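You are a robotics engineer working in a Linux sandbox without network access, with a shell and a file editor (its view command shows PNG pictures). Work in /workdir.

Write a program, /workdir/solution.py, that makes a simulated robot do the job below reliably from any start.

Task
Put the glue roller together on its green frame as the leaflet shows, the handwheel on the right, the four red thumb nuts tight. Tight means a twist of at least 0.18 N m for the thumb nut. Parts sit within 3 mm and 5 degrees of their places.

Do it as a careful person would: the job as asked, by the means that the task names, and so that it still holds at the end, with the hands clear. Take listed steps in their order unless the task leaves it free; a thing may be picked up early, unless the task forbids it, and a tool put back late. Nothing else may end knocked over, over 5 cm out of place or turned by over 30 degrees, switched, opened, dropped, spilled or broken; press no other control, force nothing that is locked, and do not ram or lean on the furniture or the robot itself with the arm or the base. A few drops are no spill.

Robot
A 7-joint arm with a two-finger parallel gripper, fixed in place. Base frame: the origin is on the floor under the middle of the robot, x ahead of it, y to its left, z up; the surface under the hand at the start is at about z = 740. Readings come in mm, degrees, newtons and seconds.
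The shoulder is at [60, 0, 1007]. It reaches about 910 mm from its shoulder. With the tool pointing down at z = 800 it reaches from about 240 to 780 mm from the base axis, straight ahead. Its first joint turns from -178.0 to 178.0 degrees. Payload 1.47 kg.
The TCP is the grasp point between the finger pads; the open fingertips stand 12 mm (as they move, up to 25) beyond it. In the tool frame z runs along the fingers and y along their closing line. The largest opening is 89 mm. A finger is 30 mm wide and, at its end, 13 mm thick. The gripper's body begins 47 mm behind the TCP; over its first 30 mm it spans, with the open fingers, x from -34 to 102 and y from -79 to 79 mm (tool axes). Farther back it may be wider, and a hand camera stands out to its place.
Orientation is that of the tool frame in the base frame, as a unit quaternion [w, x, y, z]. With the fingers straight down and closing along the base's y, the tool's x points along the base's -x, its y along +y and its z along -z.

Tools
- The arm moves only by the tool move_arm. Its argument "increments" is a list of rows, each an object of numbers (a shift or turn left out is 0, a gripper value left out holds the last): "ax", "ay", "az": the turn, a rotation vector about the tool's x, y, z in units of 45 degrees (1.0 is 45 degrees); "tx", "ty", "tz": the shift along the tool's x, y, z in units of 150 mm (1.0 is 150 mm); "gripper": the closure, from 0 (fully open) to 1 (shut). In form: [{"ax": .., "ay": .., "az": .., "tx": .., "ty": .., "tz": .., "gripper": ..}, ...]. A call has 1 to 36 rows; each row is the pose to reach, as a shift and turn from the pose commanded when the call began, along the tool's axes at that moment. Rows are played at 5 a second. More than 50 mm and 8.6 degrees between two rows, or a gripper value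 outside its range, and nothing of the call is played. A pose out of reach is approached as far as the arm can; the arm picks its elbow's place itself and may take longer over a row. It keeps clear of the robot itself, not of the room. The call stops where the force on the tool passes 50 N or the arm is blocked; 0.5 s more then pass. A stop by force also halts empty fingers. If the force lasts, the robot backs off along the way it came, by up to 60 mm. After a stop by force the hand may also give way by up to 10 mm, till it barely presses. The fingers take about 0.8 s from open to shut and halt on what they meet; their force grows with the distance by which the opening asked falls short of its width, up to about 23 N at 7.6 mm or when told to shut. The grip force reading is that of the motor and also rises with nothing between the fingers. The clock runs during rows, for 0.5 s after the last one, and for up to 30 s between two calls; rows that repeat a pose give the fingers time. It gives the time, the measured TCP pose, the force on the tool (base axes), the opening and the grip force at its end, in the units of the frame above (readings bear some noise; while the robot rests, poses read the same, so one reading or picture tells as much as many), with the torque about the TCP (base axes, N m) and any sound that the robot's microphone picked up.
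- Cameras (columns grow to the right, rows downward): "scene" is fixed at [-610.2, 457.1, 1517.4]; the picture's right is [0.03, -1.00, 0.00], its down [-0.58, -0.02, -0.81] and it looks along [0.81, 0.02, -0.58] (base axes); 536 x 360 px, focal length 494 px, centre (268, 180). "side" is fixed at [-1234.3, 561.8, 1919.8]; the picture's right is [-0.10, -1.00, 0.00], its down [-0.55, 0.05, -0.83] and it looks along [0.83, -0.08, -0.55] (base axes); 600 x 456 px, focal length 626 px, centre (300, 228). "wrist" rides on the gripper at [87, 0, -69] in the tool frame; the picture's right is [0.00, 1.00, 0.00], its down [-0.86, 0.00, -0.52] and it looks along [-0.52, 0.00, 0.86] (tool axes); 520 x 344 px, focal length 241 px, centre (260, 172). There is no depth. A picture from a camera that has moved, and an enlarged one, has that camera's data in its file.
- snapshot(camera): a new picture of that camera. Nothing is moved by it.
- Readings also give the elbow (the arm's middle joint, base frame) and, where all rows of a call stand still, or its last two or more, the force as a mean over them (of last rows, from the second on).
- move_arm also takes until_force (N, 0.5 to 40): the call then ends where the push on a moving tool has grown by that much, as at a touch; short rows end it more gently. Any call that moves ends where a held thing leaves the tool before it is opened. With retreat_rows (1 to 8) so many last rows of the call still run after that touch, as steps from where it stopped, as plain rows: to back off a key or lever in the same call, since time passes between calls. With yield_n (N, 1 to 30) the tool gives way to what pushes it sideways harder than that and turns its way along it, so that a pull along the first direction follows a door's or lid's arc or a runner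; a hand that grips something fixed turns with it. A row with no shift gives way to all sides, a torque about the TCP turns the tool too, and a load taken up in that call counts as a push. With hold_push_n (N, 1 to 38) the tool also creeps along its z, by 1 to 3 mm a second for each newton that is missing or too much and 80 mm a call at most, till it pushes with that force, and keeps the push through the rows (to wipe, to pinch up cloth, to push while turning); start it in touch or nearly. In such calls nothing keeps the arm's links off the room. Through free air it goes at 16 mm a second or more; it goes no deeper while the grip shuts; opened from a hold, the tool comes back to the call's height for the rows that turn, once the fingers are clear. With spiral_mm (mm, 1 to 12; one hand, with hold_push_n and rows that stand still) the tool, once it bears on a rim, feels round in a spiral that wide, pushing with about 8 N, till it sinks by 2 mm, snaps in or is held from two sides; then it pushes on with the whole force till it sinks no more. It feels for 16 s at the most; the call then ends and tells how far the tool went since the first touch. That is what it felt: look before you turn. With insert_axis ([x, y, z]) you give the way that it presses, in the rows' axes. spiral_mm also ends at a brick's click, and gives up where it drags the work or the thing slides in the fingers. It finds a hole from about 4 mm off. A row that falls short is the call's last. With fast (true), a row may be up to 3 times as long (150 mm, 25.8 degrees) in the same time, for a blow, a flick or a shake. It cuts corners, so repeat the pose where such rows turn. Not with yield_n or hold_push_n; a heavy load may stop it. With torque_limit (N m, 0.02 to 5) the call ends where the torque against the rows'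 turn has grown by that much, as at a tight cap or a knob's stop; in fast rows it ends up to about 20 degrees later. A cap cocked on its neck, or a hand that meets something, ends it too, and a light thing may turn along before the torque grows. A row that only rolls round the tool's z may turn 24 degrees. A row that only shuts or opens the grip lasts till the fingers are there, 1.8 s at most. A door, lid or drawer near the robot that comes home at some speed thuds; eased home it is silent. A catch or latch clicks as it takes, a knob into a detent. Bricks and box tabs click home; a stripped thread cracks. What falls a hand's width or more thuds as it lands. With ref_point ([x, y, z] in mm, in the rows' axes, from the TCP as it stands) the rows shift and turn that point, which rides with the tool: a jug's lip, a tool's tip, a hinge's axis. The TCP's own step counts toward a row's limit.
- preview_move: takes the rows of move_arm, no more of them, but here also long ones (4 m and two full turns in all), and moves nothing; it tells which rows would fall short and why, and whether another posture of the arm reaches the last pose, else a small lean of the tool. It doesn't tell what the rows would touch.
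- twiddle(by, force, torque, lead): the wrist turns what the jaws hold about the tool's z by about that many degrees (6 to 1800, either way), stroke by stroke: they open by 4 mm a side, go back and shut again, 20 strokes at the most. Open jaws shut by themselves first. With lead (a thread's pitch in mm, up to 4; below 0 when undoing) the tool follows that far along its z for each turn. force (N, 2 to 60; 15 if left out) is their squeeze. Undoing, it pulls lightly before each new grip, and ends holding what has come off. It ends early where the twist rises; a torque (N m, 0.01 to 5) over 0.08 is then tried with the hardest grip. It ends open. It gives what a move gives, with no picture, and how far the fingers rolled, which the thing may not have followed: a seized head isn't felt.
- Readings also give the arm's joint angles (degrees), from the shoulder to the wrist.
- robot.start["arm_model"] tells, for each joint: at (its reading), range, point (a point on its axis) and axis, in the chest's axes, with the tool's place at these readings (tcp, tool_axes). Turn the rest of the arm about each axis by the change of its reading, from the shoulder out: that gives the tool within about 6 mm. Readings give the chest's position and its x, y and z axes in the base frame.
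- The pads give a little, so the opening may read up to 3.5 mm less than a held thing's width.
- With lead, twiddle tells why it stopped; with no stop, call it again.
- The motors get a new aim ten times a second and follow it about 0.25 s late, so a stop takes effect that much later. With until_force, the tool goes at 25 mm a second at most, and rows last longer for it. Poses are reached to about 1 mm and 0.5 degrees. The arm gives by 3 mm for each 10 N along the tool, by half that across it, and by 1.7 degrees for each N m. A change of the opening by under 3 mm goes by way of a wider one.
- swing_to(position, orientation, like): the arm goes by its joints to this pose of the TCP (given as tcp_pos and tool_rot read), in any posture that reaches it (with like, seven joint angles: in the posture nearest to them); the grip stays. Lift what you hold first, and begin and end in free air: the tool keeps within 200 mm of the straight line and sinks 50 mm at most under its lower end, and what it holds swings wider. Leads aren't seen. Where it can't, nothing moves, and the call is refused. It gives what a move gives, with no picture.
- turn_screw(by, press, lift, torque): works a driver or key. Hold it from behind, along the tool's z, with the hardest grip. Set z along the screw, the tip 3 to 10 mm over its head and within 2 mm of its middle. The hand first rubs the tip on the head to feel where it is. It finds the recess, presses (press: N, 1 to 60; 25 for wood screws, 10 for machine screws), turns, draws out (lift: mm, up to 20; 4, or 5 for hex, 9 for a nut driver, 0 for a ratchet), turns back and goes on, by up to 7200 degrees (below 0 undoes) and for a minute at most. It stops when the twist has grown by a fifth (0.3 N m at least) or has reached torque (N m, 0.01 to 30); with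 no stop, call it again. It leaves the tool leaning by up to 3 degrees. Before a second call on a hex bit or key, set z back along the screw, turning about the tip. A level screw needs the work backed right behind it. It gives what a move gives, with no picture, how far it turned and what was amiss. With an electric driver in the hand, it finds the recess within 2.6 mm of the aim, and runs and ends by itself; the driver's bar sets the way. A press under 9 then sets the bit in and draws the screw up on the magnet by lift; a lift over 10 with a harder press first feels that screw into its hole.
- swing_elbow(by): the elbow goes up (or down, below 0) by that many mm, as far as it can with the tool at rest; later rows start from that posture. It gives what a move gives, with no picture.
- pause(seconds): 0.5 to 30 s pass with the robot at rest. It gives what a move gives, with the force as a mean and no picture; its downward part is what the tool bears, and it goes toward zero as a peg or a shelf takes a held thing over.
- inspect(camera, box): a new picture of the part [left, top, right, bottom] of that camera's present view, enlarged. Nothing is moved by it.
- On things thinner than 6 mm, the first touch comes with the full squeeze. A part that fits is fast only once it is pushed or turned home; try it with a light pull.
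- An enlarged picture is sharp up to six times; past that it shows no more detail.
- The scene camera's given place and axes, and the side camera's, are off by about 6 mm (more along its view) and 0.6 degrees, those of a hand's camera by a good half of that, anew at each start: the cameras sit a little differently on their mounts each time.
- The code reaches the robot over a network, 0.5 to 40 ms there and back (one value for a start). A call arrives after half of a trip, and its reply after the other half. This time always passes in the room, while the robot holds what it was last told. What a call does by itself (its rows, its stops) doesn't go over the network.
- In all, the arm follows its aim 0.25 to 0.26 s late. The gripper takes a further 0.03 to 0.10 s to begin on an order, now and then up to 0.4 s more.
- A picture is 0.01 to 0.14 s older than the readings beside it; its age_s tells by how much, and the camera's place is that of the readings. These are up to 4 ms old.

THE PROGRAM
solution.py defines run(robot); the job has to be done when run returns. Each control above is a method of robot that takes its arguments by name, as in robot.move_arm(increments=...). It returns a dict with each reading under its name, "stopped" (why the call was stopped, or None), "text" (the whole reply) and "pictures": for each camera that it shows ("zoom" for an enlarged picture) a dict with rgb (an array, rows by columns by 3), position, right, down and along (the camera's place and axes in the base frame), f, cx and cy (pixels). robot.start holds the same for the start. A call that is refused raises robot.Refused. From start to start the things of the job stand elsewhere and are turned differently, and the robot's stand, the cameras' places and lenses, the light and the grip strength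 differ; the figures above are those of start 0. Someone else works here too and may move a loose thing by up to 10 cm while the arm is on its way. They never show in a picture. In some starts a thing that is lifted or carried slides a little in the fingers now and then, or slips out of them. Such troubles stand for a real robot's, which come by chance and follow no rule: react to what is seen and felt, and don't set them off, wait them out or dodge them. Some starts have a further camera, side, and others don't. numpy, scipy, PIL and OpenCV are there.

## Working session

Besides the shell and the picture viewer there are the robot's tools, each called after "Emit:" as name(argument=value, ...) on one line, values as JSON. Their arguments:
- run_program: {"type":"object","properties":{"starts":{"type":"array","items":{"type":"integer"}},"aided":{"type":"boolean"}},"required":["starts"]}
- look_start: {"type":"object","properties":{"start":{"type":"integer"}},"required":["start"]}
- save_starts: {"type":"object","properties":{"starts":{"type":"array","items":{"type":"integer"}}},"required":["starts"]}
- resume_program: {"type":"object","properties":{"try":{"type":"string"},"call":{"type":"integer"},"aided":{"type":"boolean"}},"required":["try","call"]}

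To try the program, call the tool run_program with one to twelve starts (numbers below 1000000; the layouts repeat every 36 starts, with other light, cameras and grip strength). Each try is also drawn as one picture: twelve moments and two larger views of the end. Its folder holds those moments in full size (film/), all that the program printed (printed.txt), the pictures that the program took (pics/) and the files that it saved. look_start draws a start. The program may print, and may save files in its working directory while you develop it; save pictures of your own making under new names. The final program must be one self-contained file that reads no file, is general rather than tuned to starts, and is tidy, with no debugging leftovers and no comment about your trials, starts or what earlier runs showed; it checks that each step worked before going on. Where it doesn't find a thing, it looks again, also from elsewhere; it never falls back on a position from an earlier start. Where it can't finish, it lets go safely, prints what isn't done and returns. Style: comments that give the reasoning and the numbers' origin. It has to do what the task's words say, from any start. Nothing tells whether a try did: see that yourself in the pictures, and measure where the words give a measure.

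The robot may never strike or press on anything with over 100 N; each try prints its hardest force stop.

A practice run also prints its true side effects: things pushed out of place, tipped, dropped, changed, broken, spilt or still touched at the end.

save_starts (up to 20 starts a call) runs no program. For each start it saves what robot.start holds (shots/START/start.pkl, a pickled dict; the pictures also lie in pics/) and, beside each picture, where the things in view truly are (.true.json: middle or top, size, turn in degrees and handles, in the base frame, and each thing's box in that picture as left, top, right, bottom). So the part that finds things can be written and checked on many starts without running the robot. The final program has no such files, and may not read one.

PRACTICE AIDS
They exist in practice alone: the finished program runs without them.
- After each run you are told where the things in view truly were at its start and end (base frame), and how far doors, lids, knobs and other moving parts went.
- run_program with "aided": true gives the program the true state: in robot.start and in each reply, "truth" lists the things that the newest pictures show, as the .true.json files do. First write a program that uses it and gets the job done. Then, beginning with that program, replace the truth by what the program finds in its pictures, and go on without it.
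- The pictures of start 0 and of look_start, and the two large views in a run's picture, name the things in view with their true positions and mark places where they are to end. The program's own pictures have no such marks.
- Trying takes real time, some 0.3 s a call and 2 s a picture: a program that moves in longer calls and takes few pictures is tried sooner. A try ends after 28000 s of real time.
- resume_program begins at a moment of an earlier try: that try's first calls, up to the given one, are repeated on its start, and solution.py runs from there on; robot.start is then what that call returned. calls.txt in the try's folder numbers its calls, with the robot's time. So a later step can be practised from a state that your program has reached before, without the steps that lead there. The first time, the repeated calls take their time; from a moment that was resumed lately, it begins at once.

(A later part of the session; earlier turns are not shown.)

```bash
cd /workdir && cat src/10_geometry.py src/20_models.py
```

```text
import itertools
import re
from collections import Counter, namedtuple
from functools import lru_cache, reduce

import cv2
import numpy as np
from numpy.linalg import inv, norm
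from scipy.ndimage import binary_opening, gaussian_filter1d, median_filter
from scipy.spatial.transform import Rotation


class Trouble(Exception):
    """A step did not work out; the text says what was seen or felt."""


class Lost(Trouble):
    """These things are not where they were believed to be."""

    def __init__(self, things, text):
        super().__init__(text)
        self.things = things


# ---------------------------------------------------------------- geometry
# Poses are 4 x 4 matrices; lengths are in mm and angles in degrees.

UP = np.array([0, 0, 1.])


def pose(shift=(0, 0, 0), turn=(0, 0, 0)):
    T = np.eye(4)
    T[:3, :3] = Rotation.from_rotvec(turn, degrees=True).as_matrix()
    T[:3, 3] = shift
    return T


def spin(axis, angle):
    return pose(turn=np.eye(3)[axis] * angle)


def raised(T, dz):
    return pose((0, 0, dz)) @ T


def turn_of(T):
    return Rotation.from_matrix(T[:3, :3]).as_rotvec(degrees=True)


def place(T, points):
    return np.asarray(points, float) @ T[:3, :3].T + T[:3, 3]


def wrap(angle):
    return (angle + 180) % 360 - 180


def bearing(v):
    return np.degrees(np.arctan2(v[1], v[0]))


def ring(centre, radius, n):
    a = np.arange(n) * 2 * np.pi / n
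    return np.c_[np.cos(a), np.sin(a)] * radius + centre


class Prism:
    """A convex outline drawn out along one axis. The lengthwise edges of a
    round one show only where they form its silhouette."""

    def __init__(self, outline, span, axis=2, round_=False):
        outline, n = np.array(outline, float), len(outline)
        order = np.roll([0, 1, 2], axis + 1)
        self.corners = np.vstack([np.c_[outline, np.full(n, z)] for z in sorted(span)])[:, order]
        e = np.roll(outline, -1, 0) - outline
        sides = np.c_[e[:, 1], -e[:, 0], np.zeros(n)] / norm(e, axis=1)[:, None]
        self.normals = np.vstack([sides, [[0, 0, -1], [0, 0, 1]]])[:, order]
        self.offsets = (self.corners @ self.normals.T).max(0)
        self.edges = []  # two corners, two faces, silhouette only
        for i in range(n):
            j = (i + 1) % n
            self.edges += [(i, j, i, n, False), (i + n, j + n, i, n + 1, False),
                           (j, j + n, i, j, round_)]


def spans(*sizes):
    """Each size is a (from, to) pair, or a half width about zero."""
    return np.array([sorted(s) if np.ndim(s) else (-s, s) for s in sizes], float)


def box(x, y, z):
    (x0, x1), (y0, y1), span = spans(x, y, z)
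    return Prism([(x0, y0), (x1, y0), (x1, y1), (x0, y1)], span)


def rod(centre, radius, span, axis=2, sides=None):
    return Prism(ring(centre, radius, sides or (32 if radius > 10 else 16)), span, axis, True)


class Shape:
    """Convex solids joined into one body, with points along its edges to
    match pictures and points all over it to keep clear of. A rounded one
    shows no upright edges."""

    def __init__(self, solids, holes=(), step=2.0, rounded=False):
        self.solids = solids
        self.normals = np.vstack([s.normals for s in solids])
        self.offsets = np.concatenate([s.offsets for s in solids])
        self.first = np.cumsum([0] + [len(s.offsets) for s in solids[:-1]])
        corners = np.vstack([s.corners for s in solids])
        self.low, self.high = corners.min(0), corners.max(0)
        self.middle = (self.low + self.high) / 2
        self.corners = np.array(list(itertools.product(*zip(self.low, self.high))))
        rows = []
        for s in solids:
            for i, j, f, g, round_ in s.edges:
                a, e = s.corners[i], s.corners[j] - s.corners[i]
                n = max(1, int(norm(e) / step))
                rows += [[*(a + e * (k + .5) / n), *(e / norm(e)), *s.normals[f], *s.normals[g], round_]
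                         for k in range(n)]
        rows = np.array(rows)
        P, n1, n2 = rows[:, :3], rows[:, 6:9], rows[:, 9:12]
        # Where solids meet flush, their edges are none of the body's. Of the
        # three quadrants round an edge, none (ridge) or two (groove) are filled.
        filled = sum(self.contains(P + .05 * d).astype(int) for d in (n1 - 1.5 * n2, n2 - 1.5 * n1, n1 + n2))
        square = np.abs((n1 * n2).sum(1)) < .2
        groove = square & (filled == 2)
        keep = groove | np.where(square, filled == 0, ~self.contains(P + .05 * (n1 + n2)))
        keep &= np.abs(rows[:, 5]) * rounded < .5
        rims = [[x + r * c, y + r * s, z, -s, c, 0, 0, 0, up, 0, 0, up, False]
                for x, y, z, r, up in holes for c, s in ring((0, 0), 1, 20)]
        rows = np.vstack([rows[keep], np.reshape(rims, (-1, 13))])
        self.points, self.tangents = rows[:, :3], rows[:, 3:6]
        self.n1, self.n2, self.round = rows[:, 6:9], rows[:, 9:12], rows[:, 12] > 0
        self.outward = (self.n1 + self.n2) / (1 + (self.n1 * self.n2).sum(1, keepdims=True))
        self.groove = np.r_[groove[keep], np.zeros(len(rims), bool)]
        self.skin = self._skin(max(3.0, step))

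    def _skin(self, step):
        """Points on the faces, one to a cell of the given size."""
        found = [self.points]
        for s in self.solids:
            low, high = s.corners.min(0), s.corners.max(0)
            axes = [np.linspace(a, b, int((b - a) / step) + 2) for a, b in zip(low, high)]
            grid = np.stack(np.meshgrid(*axes), -1).reshape(-1, 3)
            depth = (grid @ s.normals.T - s.offsets).max(1)
            found.append(grid[(depth < .01) & (depth > -step / 2)])
        found = np.vstack(found)
        return found[np.unique(np.round(found / step), axis=0, return_index=True)[1]]

    def distance(self, points):
        """About how far each point is outside the body; below 0 inside."""
        return np.maximum.reduceat(points @ self.normals.T - self.offsets, self.first, axis=1).min(1)

    def contains(self, points):
        return self.distance(points) < 0

    def first_hit(self, eye, rays):
        """How far each ray goes from eye till it meets the body; a million if it misses."""
        slope = rays @ self.normals.T
        slope[np.abs(slope) < 1e-9] = 1e-9
        t = (self.offsets - .02 - self.normals @ eye) / slope
        enter = np.maximum.reduceat(np.where(slope < 0, t, 0), self.first, axis=1)
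        leave = np.minimum.reduceat(np.where(slope > 0, t, 1e6), self.first, axis=1)
        return np.where(enter < leave, enter, 1e6).min(1)

    def hides(self, eye, points):
        """Which points lie behind the body, seen from eye."""
        length = norm(points - eye, axis=1)
        return self.first_hit(eye, (points - eye) / length[:, None]) < length - .4

    def edges_seen(self, eye, most):
        """Up to `most` of the edge points that show from eye."""
        f1, f2 = [(n * (eye - self.points)).sum(1) > 0 for n in (self.n1, self.n2)]
        i = np.flatnonzero(np.where(self.round, f1 != f2, f1 | f2 | self.groove))
        i = i[::len(i) // most + 1]
        return i[~self.hides(eye, self.points[i])]


# ---------------------------------------------------------------- the things
# Sizes were measured in close-up pictures. A standing thing's origin is the
# middle of its underside; a roller's is the middle of its barrel. The frame's
# x runs to the right as seen from its label, its y to the back.

SIDES = (-1, 1)


def frame_shape():
    solids = [box(108, (-112, 56), (0, 12))]
    for a in SIDES:
        solids += [box((79 * a, 91 * a), 47, (12, 29)),                          # sill
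                   rod((42 * a, -80), 8, (12, 64)), rod((42 * a, -80), 9, (64, 66)),
                   rod((42 * a, -80), 3.8, (66, 71.5)),                          # column, cap and pin
                   box((69 * a, 74 * a), 12, (12, 17)),                          # trough's end stop
                   box((72 * a, 79 * a), (21, 25.2), (41, 67)),                  # wiper's slot
                   box((72 * a, 79 * a), (31.8, 36), (41, 67))]
        for b in SIDES:
            solids += [box((79.1 * a, 90.9 * a), (12.5 * b, 47 * b), (29, 144)),  # post
                       rod((85 * a, 33 * b), 3, (144, 169)),                     # stud
                       box((37 * a, 53 * a), (30 * b, 34.6 * b), (12, 17))]      # trough's side stop
    return Shape(solids, step=3)


def block_shape(height, notch_below, notch_above):
    """H in plan, to slide between two posts; a notch takes a roller's shaft."""
    low, high = 5.5 * notch_below, height - 5.5 * notch_above
    solids = [box(6.5, 11.9, (low, high))]
    for a in SIDES:
        solids.append(box((6.5 * a, 9.8 * a), 16.9, (low, high)))
        for span in [(0, low)] * notch_below + [(high, height)] * notch_above:
            solids.append(box(6.5, (6.5 * a, 11.9 * a), span))
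            solids += [box((6.5 * b, 9.8 * b), (6.5 * a, 16.9 * a), span) for b in SIDES]
    return Shape(solids, step=1.5)


def roller_shape(wheel):
    solids = [rod((0, 0), 22, (-55.5, 55.5), 0), rod((0, 0), 5, (-101, 112 if wheel else 101), 0)]
    solids += [rod((0, 0), 8, (63.2 * a, 73.1 * a), 0) for a in SIDES]
    return Shape(solids + [rod((0, 0), 25.6, (111.7, 125), 0)] * wheel, step=2.5)


def trough_shape():
    walls = [s for a in SIDES for s in (box(67.7, (26.9 * a, 28.7 * a), (2, 28)),
                                        box((65.9 * a, 67.7 * a), 26.9, (2, 28)))]
    return Shape([box(67.7, 28.7, (0, 2))] + walls, step=2.5, rounded=True)


def drilled(solids, spots, radius, thickness):
    holes = [(x, y, z, radius, up) for x, y in spots for z, up in ((0, -1), (thickness, 1))]
    return Shape(solids, holes)


def rest_shape(x, y, rail_x, rail_y, rail_top):
    rails = [box(rail_x, (rail_y[0] * a, rail_y[1] * a), (7.7, rail_top)) for a in SIDES]
    return Shape([box(x, y, (0, 7.7))] + rails, step=3)


def cradle_shape():
    forks = [box((80 * a, 90 * a), 14, (7.7, 33)) for a in SIDES]
    forks += [box((80 * a, 90 * a), (6 * b, 14 * b), (33, 41)) for a in SIDES for b in SIDES]
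    return Shape([box(100, 26, (0, 7.7))] + forks, step=3)


class Kind:
    """What is known of one sort of thing.
    handles: pairs of faces to grip, each as (pose, width, half length, heights);
        the fingers close along that pose's y
    period: the turn about its z after which it looks the same
    two_way: it is the same upside down
    rest: the height of its origin above the bench as it is laid out
    balance: the x of its centre of mass"""

    def __init__(self, name, count, colour, shape, handles=(), period=180, two_way=False, rest=0, balance=0):
        self.name, self.count, self.colour, self.shape, self.handles = name, count, colour, shape, handles
        self.period, self.rest, self.rolls = period, rest, handles is BARREL
        self.centre = np.array([balance, 0, shape.middle[2]])
        self.radius = norm((shape.high - shape.low)[:2]) / 2
        self.symmetries = [spin(2, a) for a in range(0, 360, period)]
        if two_way:
            over = pose(shape.middle) @ spin(0, 180) @ pose(-shape.middle)
            self.symmetries += [S @ over for S in self.symmetries]

    def postures(self, tumbled=False):
        """How the thing is laid out or, once tumbled, every side it can lie
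        on: its turn and its height above the bench."""
        if not tumbled:
            return [pose((0, 0, self.rest))]
        found, ups = [], []
        for turn in ((0, 0, 0), (180, 0, 0), (90, 0, 0), (-90, 0, 0), (0, 90, 0), (0, -90, 0))[:1 if self.rolls else 6]:
            R = pose(turn=turn) @ spin(2, 15 * (self.period == 30))  # a nut lies on a flat
            if all(norm(S[:3, :3] @ R[2, :3] - up) > .3 for S in self.symmetries for up in ups):
                ups.append(R[2, :3])
                middle, skin = place(R, self.shape.middle), place(R, self.shape.skin)
                found.append(pose((-middle[0], -middle[1], -skin[:, 2].min())) @ R)
        return found

    def turns(self, T):
        """How many quarter turns, each about a line that the fingers can close
        along, it takes to set the thing upright from T."""
        up = T[2, :3]
        if self.rolls or any(S[2, 2] * up[2] > .7 for S in self.symmetries):
            return 0
        level = any(abs(H[2, 1]) < .1 and abs(H[:3, 1] @ up) < .7 for H, *_ in self.handles)
        return 1 if level and abs(up[2]) <= .7 else 2


def block_kind(name, colour, height, notch_below, notch_above):
    heights = (2 * notch_below, height - 2 * notch_above)
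    return Kind(name, 2, colour, block_shape(height, notch_below, notch_above),
                [(ALONG_X, 20, 17, heights), (ALONG_Y, 34, 10, (0, height))],
                two_way=notch_below and notch_above)


ALONG_X, ALONG_Y, ALONG_Z = spin(2, 90), np.eye(4), spin(0, 90)
BARREL = [(ALONG_Y, 44, 55.5, (0, 0))]
FRAME = Kind("frame", 1, "green", frame_shape(), period=360)
BRASS = block_kind("brass bearing block", "brass", 20, False, True)
SPACER = block_kind("white spacer block", "metal", 74, True, True)
BLACK = block_kind("black bearing block", "black", 22, True, False)
TROUGH = Kind("glue trough", 1, "metal", trough_shape(),
              [(ALONG_Y, 58, 68, (0, 28)), (raised(ALONG_Z, 14), 28, 64, (-28, 28))]
              + [(pose((0, 28 * a, 0)), 2, 64, (4, 28)) for a in SIDES])
STEEL = Kind("steel glue roller", 1, "steel", roller_shape(True), BARREL, period=360, rest=38, balance=12)
RUBBER = Kind("rubber roller", 1, "black", roller_shape(False), BARREL, rest=38)
FEED = Kind("feed table", 1, "metal", drilled(
    [box(65.6, 26.9, (0, 6))] + [box((54.5 * a, 65.6 * a), 26.9, (6, 20)) for a in SIDES],
    [(-42, 0), (42, 0)], 4.7, 6),
    [(ALONG_Y, 54, 66, (0, 6)), (raised(ALONG_Z, 3), 6, 50, (-27, 27))]
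    + [(pose((60 * a, 0, 0)) @ ALONG_X, 11, 27, (8, 20)) for a in SIDES], rest=12)
WIPER = Kind("orange wiper bar", 1, "orange", Shape([box(78, 2.8, (0, 34))]),
             [(ALONG_Y, 6, 78, (0, 34)), (raised(ALONG_Z, 17), 34, 78, (-3, 3))], two_way=True, rest=8)
BRIDGE = Kind("bridge bar", 2, "metal", drilled([box(9.9, 46.9, (0, 9))], [(0, -33), (0, 33)], 4.05, 9),
              [(ALONG_X, 20, 47, (0, 9)), (raised(ALONG_X @ ALONG_Z, 4.5), 9, 47, (-10, 10))], two_way=True, rest=16.7)
NUT = Kind("thumb nut", 4, "red",
           Shape([rod((0, 0), 13.55, (5, 17), sides=12), rod((0, 0), 6, (0, 5))],
                 [(0, 0, 17, 3.35, 1), (0, 0, 0, 3.35, -1)], step=1.5),
           [(spin(2, a), 26.2, 3.5, (5, 17)) for a in range(15, 180, 30)], period=30)
PARTS = [BRASS, TROUGH, STEEL, FEED, WIPER, SPACER, RUBBER, BLACK, BRIDGE, NUT]
CRADLE = Kind("roller cradle", 2, "wood", cradle_shape())
FEED_REST = Kind("feed table's rest", 1, "wood", rest_shape(40, 70, 30, (21, 29), 16.5))
REST_UNDER = {STEEL: CRADLE, RUBBER: CRADLE,
              WIPER: Kind("wiper bar's stand", 1, "wood", rest_shape(70, 18, 50, (3, 10), 15)),
              BRIDGE: Kind("bridge bars' rest", 1, "wood", rest_shape(50, 52, 42, (16, 24), 16.7))}

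# ---------------------------------------------------------------- the hand

OPENING = 88.8
CAMERA = pose((87, 0, -69)) @ spin(1, -31.2) @ spin(2, 90)  # in the tool frame
FOCAL = 241


def tip_depth(gap):
    """How far the fingertips stand beyond the TCP: they swing on 51 mm links."""
    return np.sqrt(51 ** 2 - (gap / 2 - 9) ** 2) - 25.7


def finger_boxes(gap, play=0):
    """The room that the fingers take as they open from gap by play a side."""
    tip, inner, outer = max(tip_depth(gap), tip_depth(gap + 2 * play)), gap / 2, gap / 2 + play
    return [b for a in SIDES for b in (
        spans(15.5, (inner * a, (outer + 8.5) * a), (tip - 41, tip)),            # pad and its plate
        spans(7.5, (inner * a, (outer + 15) * a), (tip - 45, tip - 8)),          # backing
        spans(14, (min(inner + 5, 22) * a, (outer + 20) * a), (-50, tip - 41)),  # link
        spans(10, (inner * a, (outer + 36) * a), (-60, tip - 46)))]              # heel


BODY_BOXES = [spans(25.5, 51, (-75, -46.5)), spans(29, 53, (-100, -72)), spans(40, 55, (-260, -100)),
              spans(7, 87, (-92, -43)),                                          # outer knuckles
              spans((72, 111), 19, (-102, -62)), spans((25, 85), 8, (-135, -92)),  # camera, its arm
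              spans((-56, -28), 22, (-130, -80))]                                # cable box


@lru_cache(None)
def hand_boxes(gap, play=0):
    return np.array(finger_boxes(gap, play) + BODY_BOXES)


@lru_cache(16)
def fingers_shape(gap):
    """The fingers as the wrist camera sees them, with a millimetre to spare."""
    return Shape([box(*(b + [-1, 1])) for b in finger_boxes(gap)], step=20)
```

```bash
cd /workdir && cat src/30_vision.py src/40_arm.py
```

```text
# ---------------------------------------------------------------- pictures

BENCH_RGB = np.array([100., 124., 157.])  # the bench's blue when grey things look grey
DIRECTIONS = 8                            # of edges, over half a turn


def ramp(x, zero, one):
    return np.clip((x - zero) / (one - zero), 0, 1)


def colour_share(rgb, colour):
    """0 to 1: how well balanced colours fit a paint. Ratios of the channels
    hold in shade and glare; brightness only parts black from metal."""
    r, g, b = np.moveaxis(np.log(rgb + 6), -1, 0)
    warm, yellow, light = r - g, g - b, rgb.mean(-1)
    grey = ramp(warm + yellow, -.3, -.2) * ramp(warm + yellow, .42, .3) * ramp(warm - yellow, -.2, -.12)
    return {
        "bench": lambda: (ramp(warm + yellow, -.2, -.3) * ramp(warm + yellow, -.9, -.75)
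                          * ramp(yellow, -.08, -.14) * ramp(light, 25, 40)),
        "green": lambda: ramp(warm, -.06, -.12) * ramp(yellow, -.14, -.07),
        "red": lambda: ramp(warm - yellow, .3, .5),
        "orange": lambda: ramp(warm, .25, .4) * ramp(yellow, .13, .25),
        "brass": lambda: ramp(yellow, .25, .45) * ramp(yellow - 1.6 * warm, 0, .15),
        "wood": lambda: ramp(yellow, .15, .25) * ramp(warm, .08, .15) * ramp(warm, .6, .5),
        "metal": lambda: grey * ramp(light, 45, 70),
        "steel": lambda: grey * ramp(light, 20, 40),
        "black": lambda: np.maximum(grey * ramp(light, 125, 95), ramp(light, 70, 58) * ramp(yellow, .25, .1)),
    }[colour]()


class View:
    """One picture, with the camera's pose and colours balanced on the bench."""

    def __init__(self, picture, mount=np.eye(4), fingers=None, balance=None):
        u, _, vt = np.linalg.svd(np.c_[picture["right"], picture["down"], picture["along"]])
        self.given = pose(picture["position"])
        self.given[:3, :3] = u @ vt
        self.T = self.given @ mount
        self.f = picture["f"]
        self.centre = np.array([picture["cx"], picture["cy"]]) - .5
        self.fingers = [fingers] if fingers else []
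        rgb = picture["rgb"].astype(np.float32)
        self.size = np.array(rgb.shape[1::-1])
        self.balance = self._balance(rgb, balance)
        self.rgb = (rgb * self.balance).astype(np.float32)
        self.maps = {}

    @staticmethod
    def _balance(rgb, known):
        pixels = rgb[::3, ::3].reshape(-1, 3)
        r, g, b = pixels.T
        blue = pixels[(b > 1.15 * r) & (b > 1.06 * g) & (b < 1.9 * r) & (g > 1.03 * r) & (b > 50)]
        if len(blue) < .04 * len(pixels):
            return np.ones(3) if known is None else known
        return BENCH_RGB / np.median(blue, axis=0)

    @property
    def eye(self):
        return self.T[:3, 3]

    def project(self, points):
        q = (points - self.eye) @ self.T[:3, :3]
        return q[..., :2] / np.maximum(q[..., 2:], 1) * self.f + self.centre

    def rays(self, uv):
        uv = (np.asarray(uv, float) - self.centre) / self.f
        rays = np.concatenate([uv, np.ones_like(uv[..., :1])], -1) @ self.T[:3, :3].T
        return rays / norm(rays, axis=-1, keepdims=True)

    def on_level(self, uv, z):
        """Where the rays through these pixels meet the height z."""
        rays = self.rays(uv)
        return self.eye + rays * (z - self.eye[2]) / np.minimum(rays[..., 2:], -.15)

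    def pixel(self, point):
        """The size of a pixel at that point, in mm."""
        return (point - self.eye) @ self.T[:3, 2] / self.f

    def shows(self, points, others=()):
        uv = self.project(points)
        clear = ((uv > 3) & (uv < self.size - 4)).all(1)
        for shape, T in self.fingers + list(others):
            if clear.any() and self._may_hide(shape, T, points[clear]):
                back = inv(T)
                clear[clear] = ~shape.hides(place(back, self.eye), place(back, points[clear]))
        return clear

    def _may_hide(self, shape, T, points):
        a, b = self.project(place(T, shape.corners)), self.project(points)
        return (a.min(0) < b.max(0)).all() and (b.min(0) < a.max(0)).all()

    def sample(self, uv):
        uv = np.asarray(uv, np.float32)
        return cv2.remap(self.rgb, uv[..., 0], uv[..., 1], cv2.INTER_LINEAR, borderMode=cv2.BORDER_REPLICATE)

    def match_edges(self, shape, T, reach, others, most):
        """For the shape's visible edge points: the point's number, the edge's
        normal in the picture, the offset along it to the likeliest edge, its
        contrast, and whether the edge is sure to show (on the outline, or
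        round a face that is turned up)."""
        eye = place(inv(T), self.eye)
        i = shape.edges_seen(eye, most)
        points = place(T, shape.points[i])
        uv = self.project(points)
        tangent = self.project(points + shape.tangents[i] @ T[:3, :3].T) - uv
        length = norm(tangent, axis=1)
        keep = self.shows(points, others) & (length * self.pixel(T[:3, 3]) > .25)  # not seen end on
        if keep.sum() < 8:
            return None
        i, uv, tangent = i[keep], uv[keep], tangent[keep] / length[keep, None]
        normal = tangent[:, ::-1] * [1, -1]
        steps = np.arange(-int(2 * reach) - 5, int(2 * reach) + 6) / 2
        line = uv[:, None] + steps[:, None] * normal[:, None]
        profile = sum(self.sample(line + k * tangent[:, None]) for k in (-1.5, 0, 1.5)) / 3
        slope = 2 * norm(gaussian_filter1d(profile, 1.4, axis=1, order=1, mode="nearest"), axis=2)
        left, mid, right, steps = slope[:, :-2], slope[:, 1:-1], slope[:, 2:], steps[1:-1]
        peak = (mid >= left) & (mid > right) & (np.abs(steps) <= reach)
        best = np.arange(len(uv)), np.argmax(peak * mid / (mid + 8) * np.exp(-(steps / reach) ** 2), axis=1)
        a, b, c = left[best], mid[best], right[best]
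        offset = steps[best[1]] + np.clip((a - c) / np.minimum(a - 2 * b + c, -1e-6), -1, 1) / 4
        f1, f2 = [(n[i] * (eye - shape.points[i])).sum(1) > 0 for n in (shape.n1, shape.n2)]
        upper = np.maximum(shape.n1[i] @ T[2, :3], shape.n2[i] @ T[2, :3]) > .7
        return i, normal, offset, b * peak[best], (f1 != f2) | upper & ~shape.groove[i]

    def silhouettes(self, bodies):
        mask = np.zeros(self.size[::-1], np.uint8)
        for shape, T in bodies:
            for solid in shape.solids:
                corners = self.project(place(T, solid.corners)).round().astype(np.int32)
                cv2.fillConvexPoly(mask, cv2.convexHull(corners), 1)
        return mask

    def level_map(self, z, cell):
        """The picture laid flat on the height z: the first cell's place, each
        cell's pixel, its colour, whether it shows, and edge strength by direction."""
        if (z, cell) not in self.maps:
            corners = self.on_level(np.array([[0, 0], [0, 1], [1, 0], [1, 1]]) * self.size, z)[:, :2]
            low = np.maximum(corners.min(0), self.eye[:2] - 600)
            high = np.minimum(corners.max(0), self.eye[:2] + 600)
            x, y = np.meshgrid(*[np.arange(a, b, cell) for a, b in zip(low, high)])
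            uv = self.project(np.dstack([x, y, np.full_like(x, z)])).astype(np.float32)
            valid = cv2.remap(1 - self.silhouettes(self.fingers), uv, None, cv2.INTER_NEAREST) > 0
            rgb = cv2.GaussianBlur(self.sample(uv), (0, 0), .7)
            gx, gy = [cv2.Sobel(rgb, -1, *d, scale=1 / 8) for d in ((1, 0), (0, 1))]
            across = [np.sqrt((gx * np.float32(c) + gy * np.float32(s)) ** 2 @ np.ones(3, np.float32))
                      for c, s in ring((0, 0), 1, 2 * DIRECTIONS)[:DIRECTIONS]]
            edges = []
            for k in range(DIRECTIONS):  # an edge changes across its direction, not along it
                e = np.maximum(across[k - DIRECTIONS // 2] - 1.5 * across[k], 0) * valid
                edges.append(cv2.GaussianBlur(e / (e + 5), (0, 0), .8).astype(np.float16))
            self.maps[z, cell] = low, uv, rgb, valid, np.array(edges)
        return self.maps[z, cell]


# ---------------------------------------------------------------- fitting models

BLOOM = .4  # mm by which an outline may look stouter or slimmer than it is
# How far a pose may be from its first guess: mm along and degrees about x, y, z.
STANDING = (20, 20, .05, .05, .05, 20)
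TUMBLED = (20, 20, 15, 12, 12, 20)


def fit(shape, T, views, reaches, spread=STANDING, others=(), axes=np.eye(3), mount=None):
    """Moves a shape until its edges lie on those in the pictures, searching
    less far (mm) each round. With a mount, the camera's seat on the hand is
    fitted too and returned as well. Glare and rounded corners make a thing
    look a little stouter or slimmer; lest that be taken for a change of
    distance, it is an unknown of its own, the first."""
    spread = np.r_[BLOOM, spread, [] if mount is None else [3, 3, 3, .4, .4, .4]]
    scale = np.r_[1, np.resize([1, 1, 1, *[np.pi / 180] * 3], len(spread) - 1)]
    total = np.zeros(len(spread))
    for reach in reaches:
        middle = place(T, shape.middle)
        slopes, misses, weights, widths = [], [], [], []
        for view in views:
            pixels = np.clip(reach / max(view.pixel(middle), .01), 2, 30)
            found = view.match_edges(shape, T, pixels, others, 450)
            if found is None:
                continue
            i, normal, offset, contrast, _ = found
            points = place(T, shape.points[i])
            q = (points - view.eye) @ view.T[:3, :3]
            g = np.c_[normal, -(normal * q[:, :2]).sum(1) / q[:, 2]] * view.f / q[:, 2:]
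            h = g @ view.T[:3, :3].T
            stouter = (h @ T[:3, :3] * shape.outward[i]).sum(1)
            slope = np.c_[stouter, h @ axes, np.cross(points - middle, h) @ axes, -g, -np.cross(q, g)]
            slopes.append(slope[:, :len(spread)] * scale)
            misses.append(offset)
            # Neighbouring points err alike: a picture counts as about 100 good ones.
            weights.append(contrast / (contrast + 6) * (contrast > 1) * min(1, 100 / len(q)))
            widths.append(np.full(len(q), pixels / 3))
        if not slopes:
            break
        J, miss, weight, width = map(np.concatenate, (slopes, misses, weights, widths))
        step = np.zeros(len(spread))
        for _ in range(6):
            w = weight / (1 + ((miss - J @ step) / width) ** 2) ** 2 / np.maximum(width, 1)
            step = np.linalg.solve(J.T @ (J * w[:, None]) + np.diag(spread ** -2.),
                                   J.T @ (w * miss) - total / spread ** 2)
        total[1:] += step[1:]
        T = pose(middle + axes @ step[1:4], axes @ step[4:7]) @ pose(-middle) @ T
        if mount is not None:
            mount = mount @ pose(step[7:10], step[10:])
            for view in views:
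                view.T = view.given @ mount
    return T if mount is None else (T, mount)


def slack(view):
    """In pixels: the camera's aim is known to about 0.17 degrees."""
    return max(1., .003 * view.f)


def edges_found(shape, T, views, others=(), most=450):
    """For the edge points that are sure to show: how well each is found in
    its picture (0 to 1), and along which of the shape's axes its edge runs."""
    found, ways = [], []
    for view in views:
        if matches := view.match_edges(shape, T, 2.5 * slack(view), others, most):
            i, _, offset, contrast, sure = matches
            found += list((ramp(np.abs(offset) / slack(view), 1.5, .6) * ramp(contrast, 1, 3))[sure])
            ways += list(np.abs(shape.tangents[i[sure]]).argmax(1))
    return np.array(found), np.array(ways, int)


def evidence(shape, T, views, others=()):
    """Edge points found, less those missed. Of two poses that both fit well,
    this prefers the one that explains more of the pictures."""
    return np.sum(2 * edges_found(shape, T, views, others, 5000)[0] - 1)


def outline_share(shape, T, views, others=()):
    """A bar's short ends count for more than their length, or it could slide along itself."""
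    found, ways = edges_found(shape, T, views, others)
    return np.average(found, weights=np.bincount(ways)[ways] ** -.6) if len(found) else 0


def agreement(kind, T, views, others=()):
    """0 to 1: the share of a thing's outline found in the pictures, times the
    share of its surface that has its colour. None if too little of it shows."""
    shape, paint, shown = kind.shape, [], []
    skin = shape.skin[::len(shape.skin) // 200 + 1]
    for view in views:
        eye = place(inv(T), view.eye)
        shown.append(view.shows(place(T, skin[~shape.hides(eye, skin)]), others).mean())
        # Colour is read well inside the outline, where nothing else is in front.
        inner = cv2.findNonZero(cv2.erode(view.silhouettes([(shape, T)]), np.ones((int(2 * slack(view) + 1) | 1,) * 2)))
        if inner is not None:
            uv = inner[::len(inner) // 150 + 1].reshape(-1, 2)
            rays = view.rays(uv)
            depth = shape.first_hit(eye, rays @ T[:3, :3])
            col, row = uv[view.shows(view.eye + rays * depth[:, None], others)].T
            paint += list(colour_share(view.rgb[row, col], kind.colour))
    if not paint or max(shown) < .2:
        return None
    # Bright paints are dark on their shaded sides, but black is dark all over.
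    return outline_share(shape, T, views, others) * ramp(np.mean(paint), *((.4, .8) if kind.colour == "black" else (.1, .55)))


def guesses(kind, rest, view, level, allowed, known, most=4):
    """Likely poses of a thing that lies as `rest` does (its turn and height
    above the bench), at any allowed place and heading in one picture from
    above. `known` masks the pixels of things already found."""
    shape = kind.shape
    above = place(inv(rest), (0, 1, 5000))
    points = place(rest, shape.points)
    radius = norm(points[:, :2], axis=1).max()
    cell = 1. if radius < 55 else 2.
    low, uv, rgb, valid, edges = view.level_map(level, cell)
    known = cv2.remap(known, uv, None, cv2.INTER_NEAREST) > 0
    # Parts lie on the wooden rests, so what they cover may well be wood.
    paint = np.where(known, np.float32(.5 * (kind.colour == "wood")), colour_share(rgb, kind.colour)) * valid

    i = shape.edges_seen(above, 10000)
    upward = np.maximum(shape.n1[i] @ rest[2, :3], shape.n2[i] @ rest[2, :3]) > .3
    tangent = shape.tangents[i] @ rest[:3, :3].T
    keep = np.flatnonzero((upward | shape.round[i]) & (np.abs(tangent[:, 2]) < .7))
    keep = keep[np.linspace(0, len(keep) - 1, 70).astype(int)]
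    rim, rim_angle = points[i][keep], np.degrees(np.arctan2(tangent[keep, 1], tangent[keep, 0]))
    top = shape.skin[~shape.hides(above, shape.skin)]
    top = place(rest, top[np.linspace(0, len(top) - 1, 24).astype(int)]) * [.85, .85, 1]

    # Only places that have the thing's colour about them are tried.
    height = np.median(top[:, 2])
    eye_height = view.eye[2] - level
    row, col = 2 * np.argwhere(cv2.blur(paint, (11, 11))[::2, ::2] > .4).T
    spots = (low + np.c_[col, row] * cell - view.eye[:2]) * (1 - height / eye_height)
    spots = spots[allowed(spots + view.eye[:2])].astype(np.float32)

    def shown_at(spots, model):
        flat = (spots[:, None] + model[:, :2]) * (eye_height / (eye_height - model[:, 2:])) + view.eye[:2]
        col, row = np.moveaxis(np.round((flat - low) / cell).astype(int), -1, 0)
        return np.clip(row, 0, len(paint) - 1), np.clip(col, 0, paint.shape[1] - 1)

    found = []
    period = kind.period if abs(rest[2, 2]) > .9 else 360
    for heading in np.linspace(0, period, int(np.radians(period) * radius / (2.5 * cell)) + 1, endpoint=False):
        turn = spin(2, heading)
        share = paint[shown_at(spots, place(turn, top))].mean(1)
        near = np.flatnonzero(share > .4)
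        direction = np.round((rim_angle + heading) * DIRECTIONS / 180).astype(int) % DIRECTIONS
        score = edges[(direction, *shown_at(spots[near], place(turn, rim)))].mean(1, dtype=np.float32)
        score *= ramp(share[near], 0, .7)
        found += [(score[k], heading, spots[near[k]] + view.eye[:2]) for k in np.argsort(-score)[:30]]
    best = []
    for score, heading, spot in sorted(found, key=lambda f: -f[0]):
        if score < .12 or len(best) == most:
            break
        if all(norm(spot - T[:2, 3]) > 15 for _, T in best):
            best.append((score, pose((*spot, level), (0, 0, heading)) @ rest))
    return best


# ---------------------------------------------------------------- the arm

DOWN = pose(turn=(0, 180, 0))  # tool pointing down, its camera looking along +x
TWIST_LIMIT = 150              # of the last joint's 175; the rest is for the elbow's own choice
LEAST_BEND = 30                # of the wrist; nearly straight, it may flip over
FOREARM_ROOM = 80              # the wrist's housing reaches 71 mm from its middle
ELBOW_ROOM = 160               # behind the shoulder: the robot's stand is that wide, a wall may be next


Posture = namedtuple("Posture", "stretch twist behind bend")


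def dot(a, b):
    return (a * b).sum(-1, keepdims=True)


def across(v, axis):
    """The direction of what is left of v square to the axis."""
    v = v - dot(v, axis) * axis / dot(axis, axis)
    return v / np.sqrt(dot(v, v) + 1e-12)


def heading_and_lean(T):
    """Splits a tool pose into a turn about the vertical and a lean after it."""
    q = Rotation.from_matrix((T @ DOWN)[:3, :3]).as_quat()
    heading = np.degrees(2 * np.arctan2(q[2], q[3]))
    return heading, turn_of(spin(2, -heading) @ T @ DOWN)


def tool_pose(position, heading, lean=(0, 0, 0)):
    return pose(position, (0, 0, heading)) @ pose(turn=lean) @ DOWN


class Arm:
    """Moves the tool along straight lines and keeps track of its aim."""

    def __init__(self, robot):
        self.robot = robot
        self.closure = 0.0
        self.read(robot.start)
        self.aim, self.moves = self.at.copy(), 1
        model = robot.start["arm_model"]
        joints, tcp = np.array(model["point"]), np.array(model["tcp"])
        along = np.array(model["tool_axes"])[2]
        self.shoulder = joints[1] + robot.start["chest position"]
        self.span = norm(joints[3] - joints[1]) + norm(joints[5] - joints[3])
        self.hand_length = (tcp - joints[5]) @ along
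        self.wrist_offset = norm(np.cross(tcp - joints[5], along))

    def read(self, reply):
        self.reply = reply
        w, x, y, z = reply["tool_rot"]
        self.at = pose(reply["tcp_pos"], Rotation.from_quat([x, y, z, w]).as_rotvec(degrees=True))
        self.gap = reply["finger_gap"]
        self.force = np.array(reply.get("mean force", reply["contact_force"]))
        return reply

    def skeleton(self, T):
        """At a tool pose, or at each of many, with the elbow on top: where wrist
        and elbow are from the shoulder, and the way from the wrist to the tool's axis."""
        z = T[..., :3, 2]
        hand = T[..., :3, 3] - self.hand_length * z - self.shoulder
        out = across(hand, z)
        # The wrist's offset lies in the plane of forearm and tool axis, and
        # the forearm depends on it in turn: a few rounds settle both.
        for _ in range(4):
            wrist = hand - self.wrist_offset * out
            bend = np.sqrt(np.maximum(self.span ** 2 - dot(wrist, wrist), 0)) / 2
            elbow = .46 * wrist + across(UP, wrist) * bend  # the upper arm is 46 % of the span
            out = across(wrist - elbow, z)
        return wrist, elbow, out

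    def posture(self, T):
        """How far the arm is stretched there (1 is straight), the last joint's angle,
        how far the elbow stands out behind the shoulder, and the wrist's bend."""
        wrist, elbow, out = self.skeleton(T)
        twist = -np.degrees(np.arctan2(dot(out, T[..., :3, 1]), dot(out, T[..., :3, 0])))
        bend = np.degrees(np.arctan2(dot(wrist - elbow, out), dot(wrist - elbow, T[..., :3, 2])))
        return Posture(norm(wrist, axis=-1) / self.span, twist[..., 0], -dot(elbow, across(wrist, UP))[..., 0], bend[..., 0])

    def clears(self, T, space):
        """Whether the forearm is free at a tool pose; it comes low when the tool leans outward."""
        wrist, elbow, _ = self.skeleton(T)
        return space.distance_to_line(self.shoulder + wrist, self.shoulder + elbow) > FOREARM_ROOM

    def reaches(self, T, ease=0):
        """With ease 1, the limits are those for poses that are only passed through."""
        stretch, twist, behind, bend = self.posture(T)
        return ((.3 < stretch) & (stretch < .985 + .005 * ease) & (np.abs(twist) < TWIST_LIMIT + 12 * ease)
                & (behind < ELBOW_ROOM + 10 * ease) & (bend > LEAST_BEND - 8 * ease))

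    def drawn_in(self, T, by):
        """The pose shifted level toward the shoulder."""
        return pose(by * across(self.shoulder - T[:3, 3], UP)) @ T

    def play(self, path, **options):
        """One move_arm call through these poses; returns why it stopped, if it did."""
        rows = []
        for T in path:
            step = inv(self.aim) @ T
            values = [*step[:3, 3] / 150, *turn_of(step) / 45, self.closure]
            rows.append(dict(zip(("tx", "ty", "tz", "ax", "ay", "az", "gripper"), map(float, values))))
        length = norm(path[-1][:3, 3] - self.aim[:3, 3])
        stopped = self.read(self.robot.move_arm(increments=rows, **options))["stopped"]
        miss = inv(path[-1]) @ self.at
        if stopped or norm(miss[:3, 3]) > 6 or norm(turn_of(miss)) > 2:
            self.lose_aim()
        elif length > 1 and norm(self.force) < 4:
            # Each move lands about half a millimetre from its aim, at random:
            # a running mean of the misses tells where the aim really is. After
            # a long move, along axes known to 0.2 degrees, the reading tells more.
            self.moves += 1
            share = max(1 / self.moves, .15)
            self.aim = path[-1] @ pose(miss[:3, 3] * np.clip(length / 400, share, 1), turn_of(miss) * share)
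        else:
            self.aim = path[-1]
        return stopped

    def lose_aim(self):
        self.aim, self.moves = self.at.copy(), 1

    def line(self, start, goal, stride, swing):
        """Poses on the way to the goal, turning the way round that the last joint allows."""
        (h0, lean0), (h1, lean1) = heading_and_lean(start), heading_and_lean(goal)
        shift, short = goal[:3, 3] - start[:3, 3], wrap(h1 - h0)

        def along(turn, n):
            return [tool_pose(start[:3, 3] + shift * s, h0 + turn * s, lean0 + (lean1 - lean0) * s)
                    for s in np.arange(1, n + 1) / n]

        turn = short
        if np.abs(np.diff(self.posture(np.array([start] + along(short, 12))).twist)).max() > 180:
            turn = short - np.copysign(360, np.diff(np.unwrap(self.posture(np.array(along(short, 12))).twist, period=360)).sum())
        return along(turn, int(max(norm(shift) / stride, (abs(turn) + norm(lean1 - lean0)) / swing)) + 1)

    def move(self, goal, stride=40, swing=8, **options):
        """Goes to the goal in a line; returns why it stopped short, if it did."""
        for _ in range(30):
            path = self.line(self.aim, goal, stride, swing)
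            # Under half a turn to a call keeps each row's rotation vector unambiguous.
            most = 20 if stride > 5 else 33
            stopped = self.play(path[:most] + [path[:most][-1]] * 3, **options)
            if stopped or len(path) <= most:
                return stopped
        return "no headway"

    def go(self, goal, **options):
        """A move through free air, which has to arrive."""
        for _ in range(3):
            stopped = self.move(goal, **options)
            # An arm that lags while its elbow shifts is told as blocked too, but by nothing.
            if stopped and not ("blocked;" in stopped and norm(self.force) < 8):
                raise Trouble(f"the arm was stopped: {stopped}")
            if norm(self.at[:3, 3] - goal[:3, 3]) < 3 and norm(turn_of(inv(goal) @ self.at)) < 1.5:
                return
            self.lose_aim()
        raise Trouble("the arm fell short of a pose")

    def elbow_aside(self):
        wrist = self.at[:3, 3] - self.hand_length * self.at[:3, 2] - self.shoulder
        return abs(np.cross(UP, wrist) @ (self.reply["elbow"] - self.shoulder)) / norm(wrist[:2])

    def raise_elbow(self):
        """Left to itself the elbow drifts to the side, toward the room."""
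        if self.elbow_aside() > 70:
            self.read(self.robot.swing_elbow(by=100))
            self.lose_aim()

    def fingers(self, gap):
        self.closure = float(np.clip(1 - gap / OPENING, 0, 1))
        self.play([self.aim] * 5)

    def twiddle(self, **options):
        stopped = self.read(self.robot.twiddle(**options))["stopped"]
        self.lose_aim()
        return stopped
```

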